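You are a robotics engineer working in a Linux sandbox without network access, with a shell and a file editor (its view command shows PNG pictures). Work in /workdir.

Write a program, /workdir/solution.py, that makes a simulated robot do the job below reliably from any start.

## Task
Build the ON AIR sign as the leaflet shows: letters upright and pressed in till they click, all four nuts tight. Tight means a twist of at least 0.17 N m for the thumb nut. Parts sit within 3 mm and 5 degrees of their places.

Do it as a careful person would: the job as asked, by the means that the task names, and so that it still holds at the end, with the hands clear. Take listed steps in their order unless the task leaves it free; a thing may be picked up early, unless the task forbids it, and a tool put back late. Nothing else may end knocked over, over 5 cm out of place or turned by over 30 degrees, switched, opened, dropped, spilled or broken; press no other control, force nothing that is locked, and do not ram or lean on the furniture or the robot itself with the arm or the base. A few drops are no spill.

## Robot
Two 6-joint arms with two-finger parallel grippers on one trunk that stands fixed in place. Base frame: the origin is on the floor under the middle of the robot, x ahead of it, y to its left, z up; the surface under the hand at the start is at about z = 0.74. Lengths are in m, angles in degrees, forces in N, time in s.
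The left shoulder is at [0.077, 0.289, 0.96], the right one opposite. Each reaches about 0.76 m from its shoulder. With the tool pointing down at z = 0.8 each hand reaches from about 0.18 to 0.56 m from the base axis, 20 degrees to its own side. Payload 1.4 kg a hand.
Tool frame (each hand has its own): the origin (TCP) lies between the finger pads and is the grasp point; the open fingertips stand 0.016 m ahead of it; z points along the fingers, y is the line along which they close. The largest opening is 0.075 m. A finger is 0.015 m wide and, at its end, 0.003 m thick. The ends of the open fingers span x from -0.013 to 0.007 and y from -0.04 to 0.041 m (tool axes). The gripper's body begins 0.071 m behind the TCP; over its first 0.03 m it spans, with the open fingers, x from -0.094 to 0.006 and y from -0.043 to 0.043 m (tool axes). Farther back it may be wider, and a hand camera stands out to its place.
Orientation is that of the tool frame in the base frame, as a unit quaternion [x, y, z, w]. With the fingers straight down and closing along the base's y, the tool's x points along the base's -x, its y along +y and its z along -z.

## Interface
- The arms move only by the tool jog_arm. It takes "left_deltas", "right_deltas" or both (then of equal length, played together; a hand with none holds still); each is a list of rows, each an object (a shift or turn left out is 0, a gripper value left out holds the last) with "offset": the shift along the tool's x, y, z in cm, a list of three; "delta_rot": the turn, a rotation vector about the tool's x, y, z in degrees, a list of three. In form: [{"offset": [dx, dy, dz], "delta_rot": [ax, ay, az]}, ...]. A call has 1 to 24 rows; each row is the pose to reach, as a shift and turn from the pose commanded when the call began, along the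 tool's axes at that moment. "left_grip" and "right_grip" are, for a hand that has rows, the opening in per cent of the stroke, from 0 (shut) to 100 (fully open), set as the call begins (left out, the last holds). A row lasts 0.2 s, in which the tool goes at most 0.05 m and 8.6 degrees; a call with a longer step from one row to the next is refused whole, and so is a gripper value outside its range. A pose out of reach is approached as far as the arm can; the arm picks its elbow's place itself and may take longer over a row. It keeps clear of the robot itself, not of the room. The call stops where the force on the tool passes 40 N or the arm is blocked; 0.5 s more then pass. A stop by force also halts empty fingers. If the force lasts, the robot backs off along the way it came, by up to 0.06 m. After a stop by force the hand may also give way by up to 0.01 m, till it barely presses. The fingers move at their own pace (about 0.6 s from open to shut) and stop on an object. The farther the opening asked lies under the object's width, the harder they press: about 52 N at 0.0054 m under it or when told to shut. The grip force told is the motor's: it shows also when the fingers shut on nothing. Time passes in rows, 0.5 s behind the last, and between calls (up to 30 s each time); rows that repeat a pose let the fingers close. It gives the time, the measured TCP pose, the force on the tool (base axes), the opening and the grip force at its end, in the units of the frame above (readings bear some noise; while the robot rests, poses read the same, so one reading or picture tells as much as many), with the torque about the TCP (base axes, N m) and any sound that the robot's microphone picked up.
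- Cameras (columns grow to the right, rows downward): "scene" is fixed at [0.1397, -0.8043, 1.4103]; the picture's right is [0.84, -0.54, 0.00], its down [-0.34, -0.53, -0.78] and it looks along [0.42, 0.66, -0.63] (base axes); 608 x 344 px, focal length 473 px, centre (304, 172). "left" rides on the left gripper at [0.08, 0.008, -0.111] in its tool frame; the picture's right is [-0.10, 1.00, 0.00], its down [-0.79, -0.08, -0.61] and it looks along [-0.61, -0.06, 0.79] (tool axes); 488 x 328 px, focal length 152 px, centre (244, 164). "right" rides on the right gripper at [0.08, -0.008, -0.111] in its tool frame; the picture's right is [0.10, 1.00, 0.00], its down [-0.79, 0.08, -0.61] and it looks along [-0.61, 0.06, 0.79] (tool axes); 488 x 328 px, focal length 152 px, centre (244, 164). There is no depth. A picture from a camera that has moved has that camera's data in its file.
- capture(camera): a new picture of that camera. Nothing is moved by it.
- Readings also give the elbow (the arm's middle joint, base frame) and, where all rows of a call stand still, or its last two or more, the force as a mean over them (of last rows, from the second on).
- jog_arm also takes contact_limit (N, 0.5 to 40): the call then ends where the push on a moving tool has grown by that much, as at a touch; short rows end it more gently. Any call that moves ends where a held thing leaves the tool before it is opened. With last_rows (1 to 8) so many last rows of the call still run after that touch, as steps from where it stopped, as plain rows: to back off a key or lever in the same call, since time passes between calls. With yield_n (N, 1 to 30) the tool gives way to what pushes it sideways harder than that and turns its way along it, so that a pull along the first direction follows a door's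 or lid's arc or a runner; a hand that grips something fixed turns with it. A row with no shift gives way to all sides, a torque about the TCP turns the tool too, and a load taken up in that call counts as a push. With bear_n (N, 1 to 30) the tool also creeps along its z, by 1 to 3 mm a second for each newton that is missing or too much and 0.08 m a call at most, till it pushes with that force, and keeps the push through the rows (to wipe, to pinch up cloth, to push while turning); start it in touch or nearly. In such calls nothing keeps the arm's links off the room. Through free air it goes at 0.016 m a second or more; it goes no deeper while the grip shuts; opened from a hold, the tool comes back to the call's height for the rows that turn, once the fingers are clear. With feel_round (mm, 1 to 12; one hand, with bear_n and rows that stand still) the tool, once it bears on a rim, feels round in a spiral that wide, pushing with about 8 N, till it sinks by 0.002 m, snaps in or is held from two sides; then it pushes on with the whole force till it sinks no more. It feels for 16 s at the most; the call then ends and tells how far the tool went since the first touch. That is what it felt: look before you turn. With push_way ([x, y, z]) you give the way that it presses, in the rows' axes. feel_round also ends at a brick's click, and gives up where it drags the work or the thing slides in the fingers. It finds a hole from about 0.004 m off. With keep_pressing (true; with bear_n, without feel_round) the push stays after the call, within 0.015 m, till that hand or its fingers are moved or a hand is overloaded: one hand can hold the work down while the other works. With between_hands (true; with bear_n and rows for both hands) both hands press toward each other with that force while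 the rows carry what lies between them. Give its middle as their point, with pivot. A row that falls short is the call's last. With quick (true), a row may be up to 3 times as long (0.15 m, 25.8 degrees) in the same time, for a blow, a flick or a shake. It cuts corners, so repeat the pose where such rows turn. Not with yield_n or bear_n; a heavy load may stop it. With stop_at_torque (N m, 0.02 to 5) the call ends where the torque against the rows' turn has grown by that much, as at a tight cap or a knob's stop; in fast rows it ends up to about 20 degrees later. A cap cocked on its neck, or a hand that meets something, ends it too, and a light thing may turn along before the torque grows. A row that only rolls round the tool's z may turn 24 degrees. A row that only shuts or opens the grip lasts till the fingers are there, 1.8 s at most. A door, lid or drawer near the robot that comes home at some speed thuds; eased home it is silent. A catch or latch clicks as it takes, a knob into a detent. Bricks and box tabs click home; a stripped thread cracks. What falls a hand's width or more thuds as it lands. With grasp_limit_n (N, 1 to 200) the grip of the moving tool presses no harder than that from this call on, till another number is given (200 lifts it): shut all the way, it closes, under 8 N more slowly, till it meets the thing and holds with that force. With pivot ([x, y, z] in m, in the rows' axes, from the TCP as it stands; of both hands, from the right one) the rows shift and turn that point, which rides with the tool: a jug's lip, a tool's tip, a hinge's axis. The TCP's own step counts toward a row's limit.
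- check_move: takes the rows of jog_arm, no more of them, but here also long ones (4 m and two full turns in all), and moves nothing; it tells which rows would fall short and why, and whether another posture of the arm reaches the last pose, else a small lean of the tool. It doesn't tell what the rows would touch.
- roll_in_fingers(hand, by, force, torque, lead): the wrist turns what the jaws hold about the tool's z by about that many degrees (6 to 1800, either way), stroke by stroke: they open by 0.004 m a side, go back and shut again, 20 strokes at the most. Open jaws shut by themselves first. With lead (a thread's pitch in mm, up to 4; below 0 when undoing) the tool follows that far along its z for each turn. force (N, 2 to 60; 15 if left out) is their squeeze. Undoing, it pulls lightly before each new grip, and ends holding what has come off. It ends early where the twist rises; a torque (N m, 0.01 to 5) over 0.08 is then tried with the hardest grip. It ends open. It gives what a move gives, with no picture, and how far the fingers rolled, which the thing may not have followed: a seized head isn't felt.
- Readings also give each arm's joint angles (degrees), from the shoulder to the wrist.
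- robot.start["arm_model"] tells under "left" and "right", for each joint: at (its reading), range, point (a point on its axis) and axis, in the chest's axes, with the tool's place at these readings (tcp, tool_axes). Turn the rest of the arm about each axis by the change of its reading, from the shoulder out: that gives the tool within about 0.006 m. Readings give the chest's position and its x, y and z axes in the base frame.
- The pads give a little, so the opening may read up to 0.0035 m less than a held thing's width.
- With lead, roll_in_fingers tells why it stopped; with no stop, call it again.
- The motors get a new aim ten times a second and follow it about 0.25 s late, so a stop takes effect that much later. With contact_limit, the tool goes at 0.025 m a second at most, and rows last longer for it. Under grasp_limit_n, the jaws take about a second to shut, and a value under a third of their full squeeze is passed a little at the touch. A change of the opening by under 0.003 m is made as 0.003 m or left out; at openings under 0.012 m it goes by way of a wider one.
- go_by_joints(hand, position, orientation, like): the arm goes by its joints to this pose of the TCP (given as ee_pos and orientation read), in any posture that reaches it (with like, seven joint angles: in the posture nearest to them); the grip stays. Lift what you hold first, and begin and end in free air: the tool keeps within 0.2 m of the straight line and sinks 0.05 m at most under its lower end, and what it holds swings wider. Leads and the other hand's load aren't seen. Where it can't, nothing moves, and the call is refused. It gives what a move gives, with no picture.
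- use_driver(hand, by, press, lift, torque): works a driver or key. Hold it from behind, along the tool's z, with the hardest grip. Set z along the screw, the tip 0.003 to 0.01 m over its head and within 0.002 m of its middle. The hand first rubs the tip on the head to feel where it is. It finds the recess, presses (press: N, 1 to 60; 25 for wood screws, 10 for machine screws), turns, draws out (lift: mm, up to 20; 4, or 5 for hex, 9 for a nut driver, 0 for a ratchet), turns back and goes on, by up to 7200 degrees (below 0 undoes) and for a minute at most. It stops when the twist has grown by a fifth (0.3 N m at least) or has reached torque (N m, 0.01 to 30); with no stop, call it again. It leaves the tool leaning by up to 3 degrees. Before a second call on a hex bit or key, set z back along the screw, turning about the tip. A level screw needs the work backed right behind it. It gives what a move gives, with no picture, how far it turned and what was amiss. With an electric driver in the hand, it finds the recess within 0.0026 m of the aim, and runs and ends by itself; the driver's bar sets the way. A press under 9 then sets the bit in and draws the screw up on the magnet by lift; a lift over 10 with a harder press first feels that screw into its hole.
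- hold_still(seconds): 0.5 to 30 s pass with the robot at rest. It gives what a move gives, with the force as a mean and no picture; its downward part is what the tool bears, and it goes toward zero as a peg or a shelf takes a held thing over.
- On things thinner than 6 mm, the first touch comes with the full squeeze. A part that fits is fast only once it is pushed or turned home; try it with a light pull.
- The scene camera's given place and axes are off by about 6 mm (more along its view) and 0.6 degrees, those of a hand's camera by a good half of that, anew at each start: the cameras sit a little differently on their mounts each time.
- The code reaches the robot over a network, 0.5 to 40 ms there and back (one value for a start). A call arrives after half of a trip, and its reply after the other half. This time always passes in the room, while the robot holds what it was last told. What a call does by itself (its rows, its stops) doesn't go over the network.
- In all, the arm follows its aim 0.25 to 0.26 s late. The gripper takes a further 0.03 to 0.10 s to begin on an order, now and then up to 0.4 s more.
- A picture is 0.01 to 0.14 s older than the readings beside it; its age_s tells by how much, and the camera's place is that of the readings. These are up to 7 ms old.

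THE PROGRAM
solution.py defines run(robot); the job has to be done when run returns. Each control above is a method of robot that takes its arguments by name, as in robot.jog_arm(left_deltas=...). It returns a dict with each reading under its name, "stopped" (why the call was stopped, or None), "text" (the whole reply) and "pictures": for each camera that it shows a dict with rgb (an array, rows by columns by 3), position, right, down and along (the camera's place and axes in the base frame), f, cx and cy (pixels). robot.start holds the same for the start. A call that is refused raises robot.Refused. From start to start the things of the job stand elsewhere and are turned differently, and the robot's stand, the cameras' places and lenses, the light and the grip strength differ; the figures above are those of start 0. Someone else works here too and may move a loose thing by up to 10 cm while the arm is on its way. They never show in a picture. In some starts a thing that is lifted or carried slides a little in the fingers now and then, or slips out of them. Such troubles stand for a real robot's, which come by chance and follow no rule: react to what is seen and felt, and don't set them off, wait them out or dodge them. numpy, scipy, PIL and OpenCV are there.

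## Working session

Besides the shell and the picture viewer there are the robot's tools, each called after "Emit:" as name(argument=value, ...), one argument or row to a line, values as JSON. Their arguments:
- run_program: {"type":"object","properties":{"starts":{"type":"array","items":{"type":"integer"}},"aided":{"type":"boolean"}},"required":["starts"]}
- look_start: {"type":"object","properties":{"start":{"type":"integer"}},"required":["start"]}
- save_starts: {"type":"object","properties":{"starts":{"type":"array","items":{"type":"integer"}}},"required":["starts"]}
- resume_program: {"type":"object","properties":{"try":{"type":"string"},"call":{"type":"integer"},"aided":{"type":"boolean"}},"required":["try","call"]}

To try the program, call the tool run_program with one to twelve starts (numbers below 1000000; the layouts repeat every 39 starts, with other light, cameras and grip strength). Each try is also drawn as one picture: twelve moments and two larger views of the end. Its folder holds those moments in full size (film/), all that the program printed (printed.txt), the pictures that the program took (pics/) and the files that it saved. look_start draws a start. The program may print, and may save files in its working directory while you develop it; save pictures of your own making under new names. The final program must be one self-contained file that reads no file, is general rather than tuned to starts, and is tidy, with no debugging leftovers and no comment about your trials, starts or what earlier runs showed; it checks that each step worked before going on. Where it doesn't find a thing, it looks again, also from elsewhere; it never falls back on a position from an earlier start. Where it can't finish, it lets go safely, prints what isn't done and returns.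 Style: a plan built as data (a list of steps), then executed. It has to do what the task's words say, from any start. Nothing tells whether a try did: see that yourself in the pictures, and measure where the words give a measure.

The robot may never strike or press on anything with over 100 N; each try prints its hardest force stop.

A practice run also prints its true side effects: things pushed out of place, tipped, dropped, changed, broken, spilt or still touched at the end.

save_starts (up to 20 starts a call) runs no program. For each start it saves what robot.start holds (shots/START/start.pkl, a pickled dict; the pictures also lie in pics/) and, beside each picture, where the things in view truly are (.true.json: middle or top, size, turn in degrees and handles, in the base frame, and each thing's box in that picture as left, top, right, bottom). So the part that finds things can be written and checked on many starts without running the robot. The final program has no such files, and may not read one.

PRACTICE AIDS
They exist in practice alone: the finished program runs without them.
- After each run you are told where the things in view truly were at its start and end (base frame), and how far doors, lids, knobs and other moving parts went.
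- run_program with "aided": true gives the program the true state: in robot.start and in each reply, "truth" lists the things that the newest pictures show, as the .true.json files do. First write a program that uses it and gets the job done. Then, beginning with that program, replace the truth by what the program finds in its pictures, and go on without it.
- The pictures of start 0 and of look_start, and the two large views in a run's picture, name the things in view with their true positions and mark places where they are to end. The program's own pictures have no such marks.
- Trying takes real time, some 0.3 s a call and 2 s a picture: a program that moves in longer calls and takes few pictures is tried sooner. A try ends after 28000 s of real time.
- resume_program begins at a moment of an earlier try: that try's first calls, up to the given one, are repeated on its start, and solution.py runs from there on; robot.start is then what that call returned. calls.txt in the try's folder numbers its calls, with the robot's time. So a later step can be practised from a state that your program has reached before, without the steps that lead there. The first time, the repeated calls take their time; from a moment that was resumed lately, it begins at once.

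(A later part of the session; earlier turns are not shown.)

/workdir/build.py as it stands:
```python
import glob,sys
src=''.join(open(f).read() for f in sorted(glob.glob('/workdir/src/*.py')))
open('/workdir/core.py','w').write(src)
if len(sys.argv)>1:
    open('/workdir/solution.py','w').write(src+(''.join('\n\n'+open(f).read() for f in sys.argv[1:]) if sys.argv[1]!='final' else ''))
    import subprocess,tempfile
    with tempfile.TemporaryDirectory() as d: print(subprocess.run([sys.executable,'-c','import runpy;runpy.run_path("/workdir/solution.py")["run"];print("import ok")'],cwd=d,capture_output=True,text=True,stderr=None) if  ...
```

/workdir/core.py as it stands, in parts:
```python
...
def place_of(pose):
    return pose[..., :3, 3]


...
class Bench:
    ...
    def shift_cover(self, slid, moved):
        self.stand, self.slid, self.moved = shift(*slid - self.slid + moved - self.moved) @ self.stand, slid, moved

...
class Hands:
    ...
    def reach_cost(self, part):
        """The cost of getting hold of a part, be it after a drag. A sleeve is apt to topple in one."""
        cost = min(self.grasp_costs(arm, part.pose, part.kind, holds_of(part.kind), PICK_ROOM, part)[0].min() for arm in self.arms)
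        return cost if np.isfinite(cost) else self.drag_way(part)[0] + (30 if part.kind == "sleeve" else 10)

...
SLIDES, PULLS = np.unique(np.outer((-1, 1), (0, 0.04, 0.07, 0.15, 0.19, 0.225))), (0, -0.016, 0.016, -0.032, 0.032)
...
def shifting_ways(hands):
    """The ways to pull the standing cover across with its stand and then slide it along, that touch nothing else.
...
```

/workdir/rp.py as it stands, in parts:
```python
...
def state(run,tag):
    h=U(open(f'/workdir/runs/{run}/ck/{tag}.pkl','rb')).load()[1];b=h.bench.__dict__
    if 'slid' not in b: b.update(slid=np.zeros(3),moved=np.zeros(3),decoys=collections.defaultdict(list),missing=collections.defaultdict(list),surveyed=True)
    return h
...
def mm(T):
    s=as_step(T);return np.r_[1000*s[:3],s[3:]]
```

```bash
cd /workdir && cat dev.py xc.py xr.py xs.py rp.py pic.py; cat hl.sh sl.sh; ls runs/079_start108 runs/079_start108/ck | head -80
```

```text
import pickle,time,os,sys,traceback
np.set_printoptions(precision=2,suppress=True,linewidth=220)
LOG=open('log.txt','w');os.makedirs('ck',exist_ok=True)
def say(*a):
    print(*a,file=LOG,flush=True)
class Spy:
    """counts calls, logs replies"""
    def __init__(s,robot): s.r=robot;s.n=0;s.shots=0;s.hands=None;s.start=robot.start;s.Refused=robot.Refused;s.truth=robot.start.get('truth')
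    def __getattr__(s,k):
        if k.startswith('__') or k=='r': raise AttributeError(k)
        f=getattr(s.r,k)
        def g(**kw):
            r=f(**kw);s.n+=1
            if r.get('truth'): s.truth=r['truth']
            t=r['text']
            if k!='capture':
                h=kw.get('hand') or ('left' if 'left_deltas' in kw else 'right')
                o={a:b for a,b in kw.items() if 'deltas' not in a and a not in('hand','push_way')}
                head=' | '.join(l for l in t.split('\n') if not l.startswith(('time_s','left_','right_','chest ','stops so far','left joints allow','right joints allow')))
                say(f'  #{s.n} {r["time_s"]:.1f} {k[:4]} {h[0]} n={len(kw.get(h+"_deltas",[]))}',o or '',1000*np.array(r[h+'_ee_pos']),'F',r.get(h+'_mean force',r[h+'_wrist_force']),'w',r[h+'_gripper_width'],'T',r[h+'_ft_torque'][2],head[:400])
            else:
                s.shots+=1;say(f'  #{s.n} capture {s.shots}')
                if s.hands: s.hands.truth=s.truth;s.hands.cam=kw['camera'];s.hands.meta={k:v for k,v in r['pictures'][kw['camera']].items() if k!='rgb'};save(s.hands,s.shots,True)
            return r
        return g
def save(h,tag,quiet=False):
    r=h.robot;h.robot=None
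    for a in h.arms: a.robot=None
    class P(pickle.Pickler):
        def persistent_id(s,o): return o.__name__ if isinstance(o,type) and globals().get(o.__name__) is o and o.__module__==Hands.__module__ else None
    with open(f'ck/{tag}.pkl','wb') as f: P(f).dump((r.n,h))
    if not quiet: say('CHECKPOINT',tag,r.n)
    h.robot=r
    for a in h.arms: a.robot=r
def restore(robot,path):
    import pickle as pk
    class U(pk.Unpickler):
        def persistent_load(s,n): return globals()[n]
    n,h=U(open(path,'rb')).load();robot.n=n;h.robot=robot
    for a in h.arms: a.robot=robot
    robot.hands=h
    return h
def mm(T): 
    s=as_step(T);return np.r_[1000*s[:3],s[3:]]
NAMES=dict(zip('ONAIR',['red','orange','yellow','green','blue']))|{'sleeve':'spacer','nut':'thumb','case':'sign case','cover':'clear cover'}
def true(robot,kind): return [(t['centre'],t['yaw'],t['tilt'],t['foot_top_z']) for t in robot.truth or [] if t['name'].startswith(NAMES[kind])]
def traced(cls,name,show):
    f=getattr(cls,name)
    def g(*a,**k):
        t=time.time();r=f(*a,**k)
        try: say(name.upper(),show(r,*a),'(%.1fs)'%(time.time()-t))
        except Exception as e: say(name,'show failed',repr(e))
        return r
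    setattr(cls,name,g)
def _way(r,h,part,*a): return (part.kind,place_of(part.pose)[:2],round(float(r[0]),1))+((r[1].name,r[2].pitch,r[2].width,place_of(r[3])[:2]) if r[1] else ())
traced(Hands,'relay_way',_way)
def _look(r,h,arm):
    o=[] if r[1] is h.bench.case else ['case',mm(inverse(h.bench.case)@r[1])[[0,1,2,5]]]
    if arm.load:
        T=arm.tool@arm.load.pose;o+=['held',arm.load.kind,1000*place_of(arm.load.pose),'in case',mm(inverse(r[1])@T)[:3],'lean %.1f'%lean_of(T)]
        tr=true(h.robot,arm.load.kind);tc=true(h.robot,'case')
        if tr and tc:
            C=shift(*tc[0][0][:2],TABLE)@turn(Z,yaw_of(r[1]));t=min(tr,key=lambda t:norm(np.array(t[0])-place_of(T)))
            o+=['true',1000*carry(inverse(C),[*t[0][:2],t[3][0]]),t[2]]
    return ' '.join(map(str,o))
traced(Hands,'look',_look)
traced(Hands,'pick',lambda r,h,arm,part,hold:(arm.name,part.kind,hold.pitch,hold.width,mm(hold.pose@arm.load.pose)))
def _touch(r,d,*a):
    arm=d.arm;m=inverse(d.goal)@arm.tool;e=1000*(carry(arm.tool,d.points)-carry(d.goal,d.points)).mean(0)
    return '%s %s h %.1f toolxy %s yaw %.1f rock %.1f elbow %.0f'%(arm.name,arm.load and arm.load.kind,1000*r,e[:2]@arm.tool[:2,:2],as_step(m)[5],d.rock,arm.joints[2])
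traced(Descent,'touch',_touch)
traced(Descent,'alight',lambda r,d,tol,height=0.0:(r,1000*d.arm.miss(d.pose(height,d.rock),d.points)))
traced(Hands,'lower',lambda r,h,arm,seat,lip:mm(inverse(h.bench.case@seat)@arm.tool@arm.load.pose))
traced(Hands,'drag_way',lambda r,h,part:(part.kind,place_of(part.pose)[:2])+((round(r[0],1),r[1].name,'tilt %.0f'%(180-lean_of(r[2])),1000*r[3][:2]) if len(r)>1 else ()))
traced(Hands,'take',lambda r,h,d,part,pose,hold:(d.arm.name,part.kind,hold.pitch,1000*place_of(pose),'lean %.0f'%lean_of(pose)))
traced(Bench,'see_stray_ring',lambda r,b,*a:[(p.kind,1000*p.middle,'lean %.0f'%lean_of(p.pose),p.sightings) for p in b.loose if p.astray])
traced(Hands,'inspect',lambda r,h,p,v:(p.kind,1000*p.middle,'lean %.0f'%lean_of(p.pose),[(t[0],t[2]) for t in true(h.robot,p.kind) if norm(t[0]-p.middle)<.04]))
traced(Hands,'salvage_way',lambda r,h,p,a:(r[0].name,r[1].pitch,r[1].width))
traced(Hands,'put_down',lambda r,h,a,t:(1000*h.bench.loose[-1].middle,'lean %.0f'%lean_of(h.bench.loose[-1].pose),'tool lean %.0f'%(180-lean_of(t))))
traced(Descent,'sink',lambda r,d,hs,e:(hs,round(1000*r,1),d.arm.force[2]))
def ctrue(robot):
    c=true(robot,'case');t=true(robot,'cover');st=[(x['centre'],x['yaw'],x['tilt']) for x in robot.truth or [] if x['name']=='cover stand']
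    return ('TRUE cover',t[0] if t else '','case',c[0][:2] if c else '', st)
_sc=see_cover
def see_cover(hands,arm,expected):
    r=_sc(hands,arm,expected);say('COVER',arm.name,mm(r),'holes z',1000*(carry(r,HOLES)[:,2]-COVER_SEAT),*ctrue(hands.robot));return r
_tw=taking_way
def taking_way(hands):
    r=_tw(hands);say('COVERWAY',r[0].name,mm(r[1]),r[2]);return r
T0=time.time();_co=carry_out
def carry_out(hands,step):
    i=PLAN.index(step);say('=====STEP',i,step.title,'cpu %.0f'%time.process_time(),'real %.0f'%(time.time()-T0),'sim',max(a.reply['time_s'] for a in hands.arms));hands.step=i;save(hands,f's{i}')
    try: return _co(hands,step)
    except Exception: say(traceback.format_exc());raise
_sbi=Setback.__init__
def _sb(self,*a): _sbi(self,*a);say('SETBACK',*a,'<',' '.join(f.name for f in traceback.extract_stack()[-6:-1]))
Setback.__init__=_sb
_rec=Hands.recover
def _recover(h): save(h,f'r{h.robot.n}');_rec(h);say('RECOVERED',[(p.kind,np.round(1000*place_of(p.pose)[:2]).astype(int).tolist(),p.sightings) for p in h.bench.loose])
Hands.recover=_recover
_ts=turn_stroke
def turn_stroke(arm,tools,twists,by_feel):
    n=len(twists);r=_ts(arm,tools,twists,by_feel);say('STROKE',len(tools),r,twists[n:],'miss',1000*arm.miss(tools[r]));return r
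_run=run
_H=Hands.__init__
def _init(h,robot): _H(h,robot);robot.hands=h
Hands.__init__=_init
def run(robot): _run(Spy(robot))
def go_on(robot,path,step=None,fix=None,until=99,recover=False):
    robot=Spy(robot);h=restore(robot,'/workdir/runs/'+path+'.pkl')
    upgrade(h)
    if fix: fix(h)
    if recover: h.recover()
    for s in PLAN[h.step if step is None else step:until]:
        if not carry_out(h,s): print('FAILED',s.title);break
    h.withdraw()
def upgrade(h):
    b=h.bench.__dict__
    if 'slid' not in b: b.update(slid=np.zeros(3),moved=np.zeros(3),decoys=collections.defaultdict(list),missing=collections.defaultdict(list),surveyed=True)
    for a in h.arms: a.__dict__.setdefault('clamping',False)
_mr=make_room
def make_room(h,t):
    r=_mr(h,t);say('MAKE_ROOM',r,'slid',1000*h.bench.slid,'moved',1000*h.bench.moved,'stand',mm(h.bench.stand),*ctrue(h.robot));return r
_tn=tighten_nut
def tighten_nut(hands,nut,free_turn):
    a,t=turning_way(hands,nut);say('TURNING',a.name,len(t),'pitch %.0f'%(180-lean_of(t[0])))
    if lean_of(t[0])<178: _tn(hands,nut,free_turn)
"""replay: h,arm,view=look(run,k)"""
import pickle,glob,core,dbg,numpy as np,cv2
from core import *
from PIL import Image
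class U(pickle.Unpickler):
    def persistent_load(s,n): return getattr(core,n)
def state(run,tag):
    h=U(open(f'/workdir/runs/{run}/ck/{tag}.pkl','rb')).load()[1];b=h.bench.__dict__
    if 'slid' not in b: b.update(slid=np.zeros(3),moved=np.zeros(3),decoys=collections.defaultdict(list),missing=collections.defaultdict(list),surveyed=True)
    return h
def look(run,k):
    h=state(run,k);f=[x for x in sorted(glob.glob(f'/workdir/runs/{run}/pics/*.png'),key=lambda x:int(x.split('/')[-1].split('_')[0])) if '/000_' not in x][k-1-len(glob.glob(f'/workdir/runs/{run}/ck/[0-9]*.pkl'))]
    arm=h.arms[h.cam=='right'];p=dict(h.meta,rgb=np.array(Image.open(f).convert('RGB')))
    v=View(p,arm.tool@arm.mount,arm.tool,arm.opening,arm.joints,arm.slack);v.raw=p["rgb"]
    return h,arm,v
def mm(T):
    s=as_step(T);return np.r_[1000*s[:3],s[3:]]
"""pic.py run k1 k2 ... -> v/a.png"""
import sys,glob,mont
run=sys.argv[1];fs=[x for x in sorted(glob.glob(f'/workdir/runs/{run}/pics/*.png'),key=lambda x:int(x.split('/')[-1].split('_')[0])) if '/000_' not in x]
fs=fs[-len(glob.glob(f'/workdir/runs/{run}/ck/[0-9]*.pkl')):]
ks=[int(k) for k in sys.argv[2:] if ',' not in k];crop=[tuple(map(int,k.split(','))) for k in sys.argv[2:] if ',' in k]
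mont.mont([fs[k-1 if k>0 else k] for k in ks],'/workdir/v/a.png',2 if len(ks)<=4 else 3,(1.3 if len(ks)<=4 else 1) if not crop else 440/(crop[0][2]-crop[0][0]),crop[0] if crop else None)
#!/bin/bash
# hl.sh run [width]: high-level log
R=runs/$1; [ -d $R ] || R=$(ls -d runs/$1* | tail -1)
grep -v "^  #\|^ALIGHT\|^STROKE\|^LOOK\|^CHECKP\|^TOUCH\|^RELAY\|^TURNING" $R/log.txt | sed 's/np.float64//g; s/array(//g; s/carry_out //g; s/([0-9.]*s)//; s/\([0-9]\{3\}\)\.[0-9]*/\1/g' | tr -s ' ' | grep -v "^SINK ((-0.005\|^SEE_STRAY_RING \[\]" | cut -c1-${2:-170}
#!/bin/bash
# sl.sh run from to : log between two calls
R=runs/$1; [ -d $R ] || R=$(ls -d runs/$1* | tail -1)
awk -v a=$2 -v b=$3 '/^  #/{n=substr($1,2)+0} n>=a&&n<=b' $R/log.txt | sed "s/{'grasp_limit_n': \([0-9]*\), '[a-z]*_grip': \([0-9]*\)[^}]*}/G\1,\2/; s/ jog_//; s/; the commanded.*//; s/carry_out //g; s/ T [-0-9.]*//; s/([0-9.]*s)//" | tr -s ' ' | awk '/capture/{printf "(pic %s) ",$3;next}{print}' | cut -c1-${4:-200}
runs/079_start108:
calls.txt
ck
film
film.png
log.txt
pics
printed.txt
solution.py

runs/079_start108/ck:
1.pkl
10.pkl
100.pkl
101.pkl
102.pkl
103.pkl
104.pkl
105.pkl
106.pkl
107.pkl
108.pkl
109.pkl
11.pkl
110.pkl
111.pkl
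112.pkl
113.pkl
114.pkl
115.pkl
116.pkl
117.pkl
118.pkl
119.pkl
12.pkl
120.pkl
121.pkl
122.pkl
123.pkl
124.pkl
125.pkl
126.pkl
127.pkl
128.pkl
129.pkl
13.pkl
130.pkl
131.pkl
132.pkl
133.pkl
134.pkl
135.pkl
136.pkl
137.pkl
138.pkl
139.pkl
14.pkl
140.pkl
141.pkl
142.pkl
143.pkl
144.pkl
145.pkl
146.pkl
147.pkl
148.pkl
149.pkl
15.pkl
150.pkl
151.pkl
152.pkl
153.pkl
154.pkl
155.pkl
156.pkl
157.pkl
158.pkl
159.pkl
16.pkl
160.pkl
```

```bash
cd /workdir && ./hl.sh 079_start108 230 | head -50; ./sl.sh 079_start108 165 215 170
```

```text
=====STEP 0 find the case and the parts cpu 0 real 0 sim 0.0
SETBACK the case is not to be seen < run run survey
RECOVERED []
=====STEP 1 press in the letter O cpu 47 real 278 sim 108
TAKE ('left', 'O', 0, [384, 259, 742]), 'lean 0') 
PICK ('left', 'O', 0, 0.042, [-0.18, -0.19, 0.46, 1.1 , -0.12, -0.19])) 
LOWER [-0.03 0.33 3.02 0.3 0.03 0.2 ] 
=====STEP 2 press in the letter N cpu 50 real 350 sim 194
TAKE ('left', 'N', 0, [330, -47.5 , 741]), 'lean 0') 
PICK ('left', 'N', 0, 0.052, [-0.81, -0. , -0.48, -0.08, -0.29, 0.21])) 
LOWER [ 0.51 -0.27 1.99 -0.34 -0.06 0.04] 
=====STEP 3 press in the letter A cpu 54 real 424 sim 262
DRAG_WAY ('A', [0.67, 0.02])) 
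DRAG_WAY ('A', [0.67, 0.02])) 
DRAG_WAY ('A', [0.67, 0.02])) 
DRAG_WAY ('A', [0.67, 0.02])) 
DRAG_WAY ('A', [0.67, 0.02])) 
DRAG_WAY ('A', [0.67, 0.02])) 
DRAG_WAY ('A', [0.67, 0.02])) 
DRAG_WAY ('A', [0.67, 0.02])) 
DRAG_WAY ('A', [0.67, 0.02])) 
DRAG_WAY ('A', [0.67, 0.02]), (14.3), 'right', 'tilt 56', [ -0., -90.])) 
DRAG_WAY ('A', [0.67, 0.02]), (14.5), 'right', 'tilt 56', [ -0., -105])) 
DRAG_WAY ('A', [0.67, 0.02]), (3.6), 'right', 'tilt 49', [ -0., -45.])) 
DRAG_WAY ('A', [0.67, 0.02]), (4.2), 'right', 'tilt 49', [ -0., -60.])) 
DRAG_WAY ('A', [0.67, 0.02]), (3.4), 'right', 'tilt 49', [ -0., -45.])) 
DRAG_WAY ('A', [0.67, 0.02]), (3.6), 'right', 'tilt 42', [-17.22, -41.57])) 
MAKE_ROOM True slid [ 2.88 189 0. ] moved [-0. 0. 0.] stand [588 183 740 0. 0. 91.19] TRUE cover case []
DRAG_WAY ('A', [0.67, 0.02]), (4.1), 'right', 'tilt 49', [ -0., -60.])) 
SETBACK nothing was felt where something should be < fetch bring_near drag g touch
RECOVERED [('A', [672, 23], 11), ('I', [429, 433], 6), ('R', [740, 231], 6), ('sleeve', [480, -214], 12), ('sleeve', [347, -299], 7), ('nut', [298, -131], 10), ('nut', [298, -217], 10), ('nut', [631, -136], 15), ('sleeve', [543, -
DRAG_WAY ('A', [0.67, 0.02]), (5.4), 'right', 'tilt 56', [ -0., -60.])) 
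SETBACK nothing was felt where something should be < fetch bring_near drag g touch
RECOVERED [('A', [672, 23], 11), ('I', [430, 430], 8), ('R', [740, 230], 9), ('sleeve', [480, -214], 16), ('sleeve', [348, -298], 9), ('nut', [298, -132], 16), ('nut', [298, -217], 12), ('nut', [630, -138], 21), ('sleeve', [543, -
DRAG_WAY ('A', [0.67, 0.02]), (12.3), 'right', 'tilt 56', [ -0., -60.])) 
SETBACK nothing was felt where something should be < fetch bring_near drag g touch
RECOVERED [('A', [672, 23], 1), ('I', [430, 430], 12), ('R', [739, 231], 13), ('sleeve', [479, -214], 22), ('sleeve', [345, -302], 12), ('nut', [298, -133], 20), ('nut', [298, -219], 16), ('nut', [628, -138], 28), ('sleeve', [542,
DRAG_WAY ('A', [0.66, 0.1 ])) 
DRAG_WAY ('A', [0.66, 0.1 ])) 
DRAG_WAY ('A', [0.66, 0.1 ])) 
DRAG_WAY ('A', [0.66, 0.1 ])) 
DRAG_WAY ('A', [0.66, 0.1 ])) 
DRAG_WAY ('A', [0.66, 0.1 ])) 
DRAG_WAY ('A', [0.66, 0.1 ])) 
DRAG_WAY ('A', [0.66, 0.1 ])) 
DRAG_WAY ('A', [0.66, 0.1 ])) 
DRAG_WAY ('A', [0.66, 0.1 ])) 
DRAG_WAY ('A', [0.66, 0.1 ])) 
DRAG_WAY ('A', [0.66, 0.1 ])) 
DRAG_WAY ('A', [0.66, 0.1 ])) 
 #165 280.0 r n=1 G200,48 [ 280.4 -419.3 927.8] F [-0.14, 0.52, -0.07] w 0.0359 
 #166 284.6 r n=20 [ 573.3 -111.3 890.7] F [0.8, 0.3, 0.0] w 0.0359 
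 #167 288.1 l n=15 [577.5 114.8 938.9] F [-3.15, 0.83, -1.01] w 0.0 
(pic 46)  #169 291.7 l n=15 [265.8 420. 927.5] F [1.19, 0.32, 0.25] w 0.0 
 #170 293.7 r n=7 [ 572.1 -111.9 855.4] F [-0.2, 0.8, 0.2] w 0.0359 
 #171 295.2 r n=5 G200,0 [ 573.5 -110.1 853.3] F [-0.48, -0.16, 0.82] w 0.0048 
 #172 296.7 r n=5 [ 573.2 -110.4 855.8] F [2.82, -0.53, -2.43] w 0.0048 
 #173 298.1 r n=4 [ 571.8 -110.6 855.8] F [0.05, -0.21, -2.21] w 0.0048 
 #174 303.4 r n=24 [568.2 6.3 860.6] F [-2.3, -0.9, 0.1] w 0.0048 
 #175 306.7 r n=14 [567.9 78.5 861.9] F [-4.52, -2.25, 0.27] w 0.0048 
 #176 307.8 r n=3 [569.7 82.5 861.4] F [-3.3, -2.4, -0.2] w 0.0048 
 #177 308.8 r n=1 G200,48 [571.1 84.3 865.3] F [-3.34, -1.43, 0.19] w 0.0355 
 #178 310.5 r n=6 [574. 85.4 911.2] F [3.7, 1.1, -0.8] w 0.0355 
 #179 315.1 r n=20 [ 279.3 -421. 923.3] F [1.36, -0.62, 0.19] w 0.0355 
 #180 318.3 l n=13 [575.6 223.7 933.7] F [-2.45, 0.34, -0.26] w 0.0 
(pic 47) MAKE_ROOM True slid [ 2.88 189.98 0. ] moved [-0. 0. 0.] stand [588.09 183.56 740. 0. 0. 91.19] TRUE cover case []
RELAY_WAY ('A', array([0.67, 0.02]), inf) 
DRAG_WAY ('A', array([0.67, 0.02]), np.float64(4.1), 'right', 'tilt 49', array([ -0., -60.])) 
 #182 324.4 l n=13 [266.9 418.4 924.3] F [1.2, 0.4, -0.07] w 0.0 
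 #183 325.3 r n=1 G200,0 [ 278.9 -420.7 923.3] F [0.84, -0.83, 0.03] w 0.0 
 #184 329.7 r n=19 [658.4 28.4 835.3] F [-3.73, -1.41, 0.51] w 0.0 
(pic 48) LOOK 
 #186 336.5 r n=23 [544.6 12.3 911.7] F [4.7, 2.7, -0.3] w 0.0 
(pic 49) LOOK 
 #188 343.1 r n=23 [651.4 30.1 830.5] F [0.5, -0.2, 1.4] w 0.0 
 #189 344.2 r n=3 [653.9 26.8 810.4] F [-1.1, -1.2, 0.6] w 0.0 
 #190 345.7 r n=5 [654.7 29.2 797.9] F [-2.18, -0.48, 0.37] w 0.0 
ALIGHT (True, array([1.53, 0.04])) 
 #191 347.6 r n=7 [657.1 27.4 787.5] F [-3.32, -1.24, 0.87] w 0.0 
 #192 349.2 r n=5 [655.7 29.7 785.6] F [-1.7, -0.66, 0.72] w 0.0 
 #193 350.9 r n=6 [657.4 27.1 780.3] F [-0.47, -0.24, 0.5] w 0.0 
SINK ((-0.005, -0.009, -0.013), np.float64(-11.4), np.float64(0.5)) 
SETBACK nothing was felt where something should be < fetch bring_near drag g touch
CHECKPOINT r193 193
 #194 352.6 r n=6 [657.1 25.9 815.5] F [0.5, -0.6, -0.5] w 0.0 
 #195 357.0 r n=19 [ 277.8 -419.2 925.2] F [0.98, -0.3, 0.67] w 0.0 
 #196 358.7 l n=6 [302.9 421. 925.1] F [-0.75, -0.19, -0.12] w 0.0 
(pic 50) LOOK case [ 1.39 0.06 -0.66 -0.14] 
 #198 362.0 l n=13 [438.6 471.1 918.1] F [-2.74, -1.34, -0.72] w 0.0 
(pic 51) LOOK 
 #200 364.6 l n=10 [601.6 326.5 914.5] F [-2.69, -0.37, -0.29] w 0.0 
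(pic 52) LOOK 
 #202 367.0 l n=9 [499. 156.4 923.5] F [2.07, -0.8, 0.2] w 0.0 
(pic 53) LOOK case [ 0.63 -0.03 -0.27 -0.08] 
 #204 370.5 l n=14 [409.4 154.2 918. ] F [1.1, 0.22, -0.22] w 0.0 
(pic 54) LOOK case [ 1. -0.16 -0.48 -0.12] 
 #206 374.6 l n=17 [353.8 89.8 927.6] F [-2.12, 1.88, -0.49] w 0.0 
(pic 55) LOOK case [ 0.99 -0.45 -0.14 -0.12] 
 #208 377.9 l n=13 [265.8 417.9 925.5] F [1.23, 0.88, 0.35] w 0.0 
 #209 379.7 r n=6 [ 317. -420.5 922.7] F [-0.86, 0.11, -0.23] w 0.0 
(pic 56) LOOK case [-0.69 1.37 0.37 0.2 ] 
 #211 383.0 r n=13 [ 458.4 -467.8 921.4] F [-2.38, 0.9, -0.38] w 0.0 
(pic 57) LOOK 
 #213 385.6 r n=10 [ 613. -305.4 928.5] F [-3.22, -0.03, -0.32] w 0.0 
(pic 58) LOOK 
 #215 388.0 r n=9 [ 504.8 -129.2 933.4] F [1.99, 1.16, 0.01] w 0.0 
```

```bash
cd /workdir && cat src/c_arm.py
```

```text
# ---------------------------------------------------------------------------------------------
# An arm: its true pose, and moves that allow for the friction in its joints
# ---------------------------------------------------------------------------------------------

# How an arm differs from its readings: the joints' offsets, their give per N m of the arm's own weight,
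# the slack in the base joint, and the misplacement of the arm's foot and of the tool.
OFFSET, GIVE, SLACK, FOOT, TOOL = slice(0, 6), slice(6, 12), 12, slice(13, 19), slice(19, 25)
FAULT_MEAN = np.r_[np.zeros(6), 0, 0.08, 0.05, 0.7, 1.7, 0, 0.1, 0.01, 0, -0.004, 0, -1.0, 0, np.zeros(6)]
FAULT_SIGMA = np.r_[1, 1, 1, 2.5, 1.5, 2.5, 1e-3, 0.06, 0.06, 0.4, 0.7, 1e-3, 0.06,
                    0.008, 0.008, 0.008, 0.7, 1.0, 0.1, 4e-4, 4e-4, 4e-4, 0.2, 0.2, 0.2]
LAG = np.array([0.11, 0.7, 0.45, 0.38, 0.18, 0.22])
STIFFNESS = np.radians([80.0, 80, 80, 10, 10, 10])
MOST_GIVE = 9.3
TOUCH_FORCE, FRICTION_FORCE = 2.2, 7.0
GIVE_PER_NEWTON = 0.00011
AIM_SCATTER = 0.00085
ROW_SHIFT, ROW_TURN, ROWS = 0.044, 7.5, 24
OVERREACH, STRETCHED_ELBOW = 3, 24
SMALL_PART = circle(0.015, 0.01, 4)


class Setback(Exception):
    """Something went wrong that a fresh try may mend."""


class Arm:
    def __init__(self, robot, name):
        self.robot, self.name, self.side = robot, name, SIDES[name]
        self.fault = FAULT_MEAN.copy()
        self.mount = camera_mount(self.side)
        self.lead = np.zeros(6)
        self.slack = 0.0
        self.load = None
        self.heard_click = False
        self.note(robot.start)

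    def hear(self, reply):
        self.heard_click |= any(sound in reply.get("text", "").partition("heard:")[2] for sound in ("snap", "click"))
        return reply

    def note(self, reply):
        """Takes in the readings of a reply."""
        reading = frame(Rotation.from_quat(reply[self.name + "_orientation"]).as_matrix(), reply[self.name + "_ee_pos"])
        joints = backward(self.side, reading)
        self.joints = joints if np.isfinite(joints).all() else np.delete(reply[self.name + "_joint angles"], 2)
        self.opening = reply[self.name + "_gripper_width"]
        self.clamping = reply[self.name + "_grip_force"] > 3 and self.opening > 0.001
        self.force = np.array(reply.get(self.name + "_mean force", reply[self.name + "_wrist_force"]))
        self.twist = reply[self.name + "_ft_torque"][Z]
        self.reply = self.hear(reply)
        return reply

    def true_pose(self, joints, fault=None, slack=None):
        """Where the tool is when the joints read so."""
        fault = self.fault if fault is None else fault
        bent = joints + fault[OFFSET] + fault[GIVE] * gravity_load(self.side, joints)
        bent[..., 0] -= fault[SLACK] * (self.slack if slack is None else slack)
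        foot = shift(*foot_of(self.side))
        return foot @ small_motion(fault[FOOT]) @ inverse(foot) @ forward(self.side, bent)[0] @ small_motion(fault[TOOL])

    @property
    def tool(self):
        return self.true_pose(self.joints)

    def joints_for(self, tool, slack=0.0):
        """The readings at which the tool truly has a pose (or each of several)."""
        foot = shift(*foot_of(self.side))
        ideal = foot @ inverse(foot @ small_motion(self.fault[FOOT])) @ tool @ inverse(small_motion(self.fault[TOOL]))
        bent = backward(self.side, ideal)
        joints = bent - self.fault[OFFSET]
        for _ in range(2):
            joints = bent - self.fault[OFFSET] - self.fault[GIVE] * gravity_load(self.side, joints)
        joints[..., 0] += self.fault[SLACK] * slack
        return joints

    def joints_near(self, tool):
        """The readings for a tool pose, which is drawn in a little if it lies just beyond the arm's reach."""
        inward = (foot_of(self.side) - place_of(tool)) * (1, 1, 0)
        pulls = np.array([shift(*pull * inward / norm(inward)) for pull in np.arange(0, 0.013, 0.001)])
        choices = self.joints_for(pulls @ tool, self.slack)
        return choices[np.argmax(choices[:, 2] > STRETCHED_ELBOW)]

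    def jacobian(self):
        """The tool's shift and turn (base axes, radians) per radian of each joint."""
        poses = forward(self.side, self.joints + np.vstack([np.zeros(6), 0.01 * np.eye(6)]))[0]
        turns = Rotation.from_matrix(poses[1:, :3, :3] @ poses[0, :3, :3].T).as_rotvec()
        return np.c_[place_of(poses[1:]) - place_of(poses[0]), turns].T / np.radians(0.01)

    def send(self, aims, opening=None, pace=1.0, rest=1, **options):
        """Moves the joints' aims through these values; tells whether they were all reached."""
        aim, rows = self.joints + self.lead, []
        if not len(aims) or not np.isfinite(aims).all():
            raise Setback("a place is out of reach")
        for target in aims:
            start = rows[-1] if rows else aim
            probe = forward(self.side, np.linspace(start, target, 9))[0]
            steps = as_step(inverse(probe[:-1]) @ probe[1:])
            count = 8 * max(norm(steps[:, :3]).max() / ROW_SHIFT, norm(steps[:, 3:]).max() / ROW_TURN) / pace
            rows += list(np.linspace(start, target, int(count) + 2)[1:])
        rows += [rows[-1]] * rest
        if opening is not None:
            options[self.name + "_grip"] = float(np.clip(100 * opening / STROKE, 0, 100))
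        for first in range(0, len(rows), ROWS):
            batch = np.array(rows[first:first + ROWS])
            steps = as_step(inverse(forward(self.side, aim)[0]) @ forward(self.side, batch)[0])
            options[self.name + "_deltas"] = [{"offset": list(100 * s[:3]), "delta_rot": list(s[3:])} for s in steps]
            reply = self.note(self.robot.jog_arm(**options))
            if reply["stopped"] or "out of reach" in reply["text"]:
                self.lead = np.zeros(6)
                return False
            aim = batch[-1]
        self.lead = aim - self.joints
        return True

    def follow(self, path, trust=1.0, **options):
        """Moves the joints through these readings, each aim leading by what its joint will lag. `trust` is the
        share of the remaining error that is put down to bias, and so is allowed for from now on."""
        last, lead, aims = self.joints, self.lead, []
        for joints in np.clip(path, JOINT_LOW + 1, JOINT_HIGH - 1):
            moves = np.abs(joints - last) > 0.012
            lead = np.where(moves, np.sign(joints - last) * LAG, lead)
            self.slack = np.clip(self.slack + (joints[0] - last[0]) / 0.1, -1, 1) if moves[0] else self.slack
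            aims += [last + lead] * bool(not aims and moves.any()) + [np.where(moves, joints, last) + lead]
            last = np.where(moves, joints, last)
        done = self.send(aims, **options)
        self.slack = np.clip(self.slack + (self.joints[0] - last[0]) / 0.1, -1, 1)
        weight = COVER_WEIGHT if self.load and self.load.kind == "cover" else 0
        if done and abs(self.force[2] + weight) < TOUCH_FORCE and norm(self.force[:2]) < FRICTION_FORCE:
            self.lead += trust * (lead.clip(-LAG, LAG) - self.lead)
        return done

    def line(self, goal, start=None, spacing=0.012):
        """The readings along the straight way to a tool pose."""
        start = self.tool if start is None else start
        step = as_step(inverse(start) @ goal)
        return self.joints_for(between(start, goal, 1 + int(max(norm(step[:3]) / spacing, norm(step[3:]) / 6))), self.slack)

    def glide(self, goal, **options):
        path = self.line(goal)
        if joint_room(path).min() < -OVERREACH:
            raise Setback("a place is out of reach")
        return self.follow(path, **options)

    def way_up(self, joints, level):
        """The postures from one straight up to a level, drawn in toward the arm's foot as far as its reach demands."""
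        tool = self.true_pose(joints)
        inward = (foot_of(self.side) - place_of(tool))[:2]
        for pull in np.arange(0, 0.2, 0.01) if tool[2, 3] < level else ():
            path = self.line(shift(*(pull * inward / norm(inward)), level - tool[2, 3]) @ tool, tool)
            if strain(path[-1]) < np.inf and joint_room(path).min() > 0:
                return np.vstack([joints, path])
        return joints[None]

    def rise(self, height):
        if height > 0:
            self.follow(self.way_up(self.joints, self.tool[2, 3] + height))

    def miss(self, goal, points=SMALL_PART):
        """How far these points on the tool lie from where a goal has them: sideways, and up or down."""
        errors = carry(self.tool, points) - carry(goal, points)
        return np.array([norm(errors[:, :2]).max(), abs(errors[:, 2].mean())])

    def grip(self, opening, force=200):
        """Opens or shuts the fingers where they are."""
        self.send([self.joints + self.lead], opening, rest=0, grasp_limit_n=force)

    def holds_load(self):
        return max(0.001, self.load.width - 0.006) < self.opening < self.load.width + 0.003

    def give_under(self, force, point):
        """How far beyond the joints their aims must lie for the tool to push so at a point."""
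        wrench = np.r_[force, np.cross(point - place_of(self.tool), force)]
        return self.jacobian().T @ wrench / STIFFNESS

    def picture(self):
        picture = self.hear(self.robot.capture(camera=self.name))["pictures"][self.name]
        return View(picture, self.tool @ self.mount, self.tool, self.opening, self.joints, self.slack)

    def aim_view(self, view):
        """Gives a view of this arm the pose that the calibration now tells."""
        view.tool = self.true_pose(view.joints, slack=view.slack)
        view.camera = view.tool @ self.mount
        return view

    def learn_mount(self, views):
        """Finds the camera's true place on the hand from the fingers in its pictures."""
        covariance = spread(0.003, 0.3)
        for view in views + views[:1]:
            fit = fit_fingers(self.aim_view(view), covariance + spread(3e-4, 0.01))
            if fit.agreed.min() >= 8:
                self.mount = inverse(fit.pose) @ view.camera
                covariance = inverse(inverse(covariance) + fit.information)


class Descent:
    """A way down to a tool pose. It rocks the tool slightly about some of its points, so that shoulder,
    elbow and wrist all keep moving: a joint that barely moves sticks, and spoils the landing."""
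    HOP = 0.014
    ROCKS = np.linspace(-2.5, 2.5, 21)

    def __init__(self, arm, goal, points=SMALL_PART):
        self.arm, self.goal, self.points, self.doubt = arm, goal, points, 6.0
        joints = arm.joints_near(goal)
        self.heading = turn(Z, -arm.side * joints[0])
        slopes = np.array([arm.joints_near(shift(*step) @ goal) - joints for step in -1e-4 * np.eye(3)]) / 1e-4
        top, hop, bottom = (arm.joints_for(self.pose(height, self.ROCKS)) for height in (0.021, self.HOP, -0.013))
        margins = (np.abs(hop - joints)[:, 1:4] / (AIM_SCATTER * norm(slopes.T)[1:4])).min(axis=1)
        merits = np.where(np.minimum(joint_room(top), joint_room(bottom)) > 1, margins.clip(max=5), -9)
        self.rock = self.ROCKS[np.argmax(merits - 0.5 * np.abs(self.ROCKS) - np.minimum(strain(hop), 9))]

    def pose(self, height, rock):
        pivot = shift(*carry(self.goal, self.points).mean(axis=0)) @ self.heading
        return shift(z=height) @ pivot @ turn(Y, rock * height / self.HOP) @ inverse(pivot) @ self.goal

    def go(self, height, trust=0.0, **options):
        joints = self.arm.joints_near(self.pose(height, self.rock))
        if joint_room(joints) < -OVERREACH or not self.arm.follow([joints], trust, **options):
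            raise Setback("the arm was stopped on its way down")

    @property
    def borne(self):
        return self.arm.force[2] > TOUCH_FORCE

    @property
    def height(self):
        """How far above the goal the tool is, allowing for its give under a push."""
        rise = carry(self.arm.tool, self.points) - carry(self.goal, self.points)
        return rise[:, 2].mean() + GIVE_PER_NEWTON * self.arm.force[2]

    def alight(self, tolerance, height=0.0):
        """Hops down to a height until it is met, sideways and vertically; tells whether it was."""
        for attempt in range(8):
            trust = self.doubt / (self.doubt + 1)
            self.doubt = trust + 0.08
            self.go(height + self.HOP)
            self.go(height, trust, pace=0.15, rest=2)
            if (self.arm.miss(self.pose(height, self.rock), self.points) < np.array(tolerance) * (1 + 0.15 * attempt)).all():
                return True
            if self.borne and self.height > height + 0.004:
                break
        return False

    def lean(self):
        """Pushes straight down a little: a far-stretched arm is too soft to feel a touch otherwise."""
        push = self.arm.give_under(np.array([0, 0, -TOUCH_FORCE]), carry(self.arm.tool, self.points).mean(axis=0))
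        self.arm.send([self.arm.joints + self.arm.lead + push], pace=0.15, rest=2)

    def sink(self, heights, enough):
        """Goes down through some heights until something bears the tool or it is low enough; returns its height."""
        for height in heights:
            self.go(height, pace=0.08, rest=2)
            if not self.borne and self.height > max(height + 0.003, enough):
                self.lean()
            if self.borne or self.height < enough:
                break
        return self.height

    def touch(self, tolerance, enough=-1.0):
        """Goes down until something bears the tool or a height is passed; returns the height reached."""
        if self.alight((tolerance, 0.004), 0.006) or not self.borne:
            if self.sink((-0.005, -0.009, -0.013), enough) >= enough and not self.borne:
                raise Setback("nothing was felt where something should be")
        return self.height


class Calibration:
    """A Kalman filter over both arms' faults and the case's x, y and yaw, fed with views of the case."""
    JITTER = spread(3e-4, 0.07)

    def __init__(self, arms):
        self.arms = arms
        self.state = np.r_[np.tile(FAULT_MEAN, len(arms)), np.zeros(3)]
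        self.covariance = np.diag(np.r_[np.tile(FAULT_SIGMA, len(arms)), 1, 1, 100] ** 2)
        self.probes = np.r_[np.tile(FAULT_SIGMA, len(arms)), 1e-3, 1e-3, 0.1] * 0.01

    @staticmethod
    def case_at(state):
        return shift(*state[-3:-1], TABLE) @ turn(Z, state[-1])

    @property
    def case(self):
        return self.case_at(self.state)

    def fault_of(self, arm, state):
        return state[:-3].reshape(len(self.arms), -1)[self.arms.index(arm)]

    def loosen_case(self, distance, degrees, pose=None):
        """Allows for the case having been moved, to about a pose if one is given."""
        self.covariance[-3:, -3:] += np.diag([distance, distance, degrees]) ** 2
        if pose is not None:
            self.state[-3:] = *place_of(pose)[:2], yaw_of(pose)

    def predict(self, arm, view, state):
        """The case in the tool's frame, its slopes by the state, and its scatter from the arm's jitter."""
        def seen(at):
            return inverse(arm.true_pose(view.joints, self.fault_of(arm, at), view.slack)) @ self.case_at(at)

        case = seen(state)
        slopes = as_step(inverse(case) @ np.array([seen(state + probe) for probe in np.diag(self.probes)])).T / self.probes
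        lever = as_step(inverse(case) @ np.array([small_motion(step) for step in 1e-4 * np.eye(6)]) @ case).T / 1e-4
        return case, slopes, lever @ self.JITTER @ lever.T

    def doubt(self, arm, view):
        """The covariance of the case's pose in a view."""
        _, slopes, jitter = self.predict(arm, view, self.state)
        return slopes @ self.covariance @ slopes.T + jitter

    def surprise(self, arm, view, fit):
        """By how many standard deviations a fit is off: if the case has stayed put, and if it has slid."""
        error = as_step(inverse(self.case) @ fit.pose)
        scatter = self.doubt(arm, view) + 2 * inverse(fit.information + 1e-3 * np.eye(6))
        return [np.sqrt(error @ np.linalg.solve(scatter + slide, error)) for slide in (0, spread((0.1, 0.1, 0), (0, 0, 30)))]

    def update(self, arm, view, fit):
        """Learns from the case as fitted in a view, and brings the view's pose up to date."""
        measured, state = inverse(view.tool) @ fit.pose, self.state
        for _ in range(3):
            case, slopes, jitter = self.predict(arm, view, state)
            scatter = slopes @ self.covariance @ slopes.T + jitter + 2 * inverse(fit.information + 1e-3 * np.eye(6))
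            gain = self.covariance @ slopes.T @ inverse(scatter)
            state = self.state + gain @ (as_step(inverse(case) @ measured) + slopes @ (state - self.state))
        self.state, self.covariance = state, self.covariance - gain @ scatter @ gain.T
        for each in self.arms:
            each.fault = self.fault_of(each, state)
        return arm.aim_view(view).tool @ measured
```

```bash
cd /workdir && python3 pic.py 079_start108 47 48 49 53 2>&1 | tail -3
```

```text
(no output)
```

View /workdir/v/a.png

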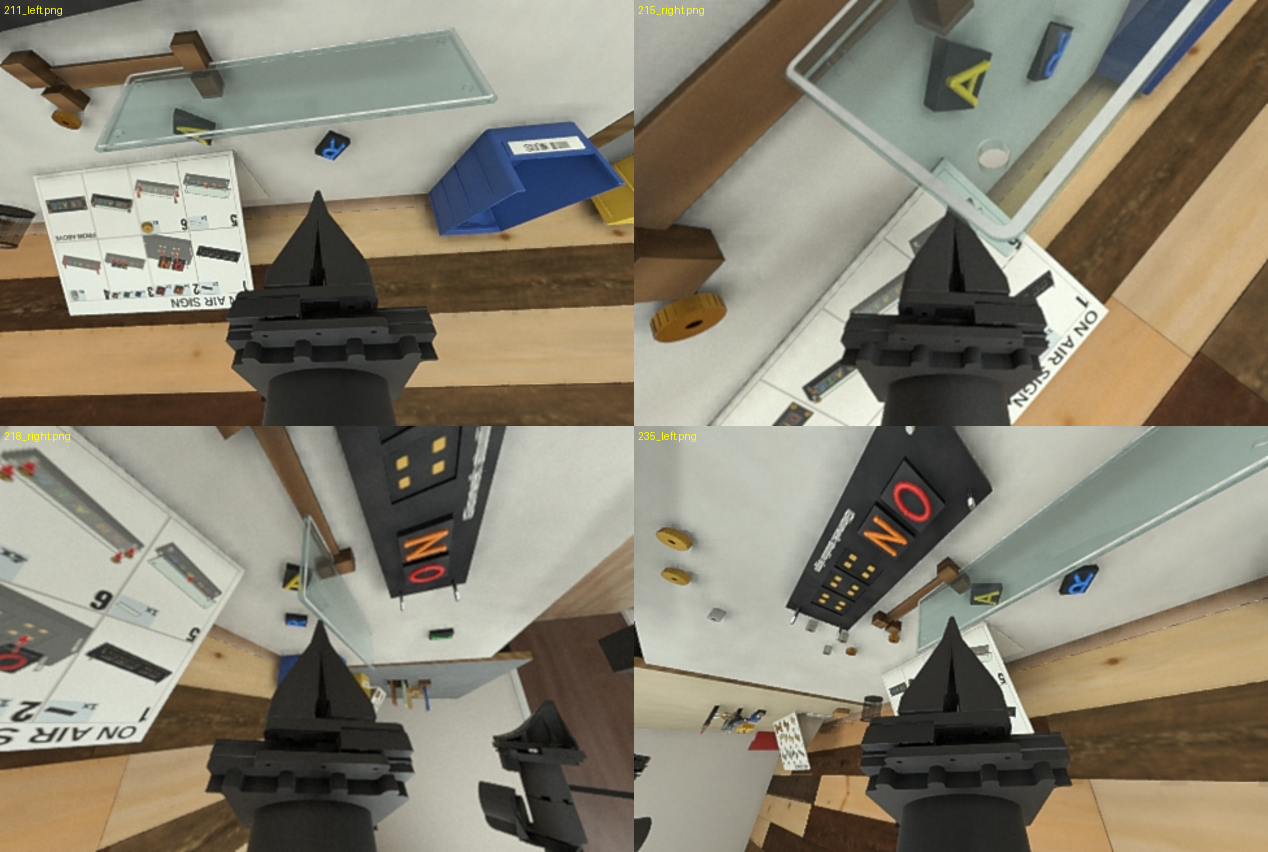

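```bash
cd /workdir && python3 build.py && ls runs/079_start108/ck | grep r | tr '\n' ' '; cat > u19.py <<'E'
from rp import *
import sys,time
np.set_printoptions(precision=3,suppress=True,linewidth=200)
rs=sorted(int(f.split('/r')[-1][:-4]) for f in glob.glob('runs/079_start108/ck/r*.pkl'))
h=state('079_start108','r%d'%rs[4]);b=h.bench
print([(p.kind,place_of(p.pose)[:2],p.sightings) for p in b.loose])
print('stand',mm(b.stand),'leaflet',mm(b.leaflet),'case',mm(b.case),b.slid,b.moved)
part=[p for p in b.loose if p.kind=='A' and p.sightings>1][0]
before=b.stand,b.slid,b.moved
for cost,arm,hold,slid,moved in list(shifting_ways(h)):
    b.shift_cover(slid,moved);t=h.reach_cost(part);b.stand,b.slid,b.moved=before
    print(round(cost,1),arm.name,slid[:2],moved[:2],t)
print('all:')
for s in SLIDES:
    b.shift_cover(s*b.stand[:3,X],np.zeros(3));t=h.reach_cost(part);b.stand,b.slid,b.moved=before
    print(s,t)
E
time python3 u19.py 2>&1 | tail -40
```

```text
r193.pkl r231.pkl r271.pkl r299.pkl r325.pkl r33.pkl r351.pkl r377.pkl r403.pkl r429.pkl r455.pkl r481.pkl 8.6 right [ 0. -0.] [-0. -0.] inf
8.7 right [ 0. -0.] [0.016 0.   ] inf
8.6 right [ 0. -0.] [-0.016 -0.   ] inf
10.7 right [ 0. -0.] [0.032 0.   ] inf
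8.4 left [ 0. -0.] [-0.032 -0.   ] inf
7.4 right [-0.    0.04] [-0. -0.] inf
7.4 right [-0.    0.04] [0.016 0.   ] inf
6.7 left [-0.    0.04] [-0.016 -0.   ] inf
7.7 right [-0.    0.04] [0.032 0.   ] inf
6.6 left [-0.    0.04] [-0.032 -0.   ] inf
6.5 right [-0.    0.07] [-0. -0.] inf
6.5 right [-0.    0.07] [0.016 0.   ] inf
5.3 left [-0.    0.07] [-0.016 -0.   ] inf
6.7 right [-0.    0.07] [0.032 0.   ] inf
5.4 left [-0.    0.07] [-0.032 -0.   ] inf
3.3 left [-0.001  0.15 ] [-0. -0.] inf
4.1 right [-0.001  0.15 ] [0.016 0.   ] inf
2.9 left [-0.001  0.15 ] [-0.016 -0.   ] inf
4.5 right [-0.001  0.15 ] [0.032 0.   ] inf
3.2 left [-0.001  0.15 ] [-0.032 -0.   ] inf
3.2 right [-0.001  0.19 ] [0.016 0.   ] inf
2.1 left [-0.001  0.19 ] [-0.016 -0.   ] inf
4.6 right [-0.001  0.19 ] [0.032 0.   ] inf
2.6 left [-0.001  0.19 ] [-0.032 -0.   ] inf
3.3 left [-0.001  0.225] [-0. -0.] inf
4.4 right [-0.001  0.225] [0.016 0.   ] inf
2.7 left [-0.001  0.225] [-0.016 -0.   ] inf
3.0 left [-0.001  0.225] [-0.032 -0.   ] inf
all:
-0.225 inf
-0.19 inf
-0.15 inf
-0.07 inf
-0.04 inf
-0.0 inf
0.04 inf
0.07 inf
0.15 inf
0.19 inf
0.225 inf
real	0m28.716s
user	0m36.667s
sys	0m0.988s
```

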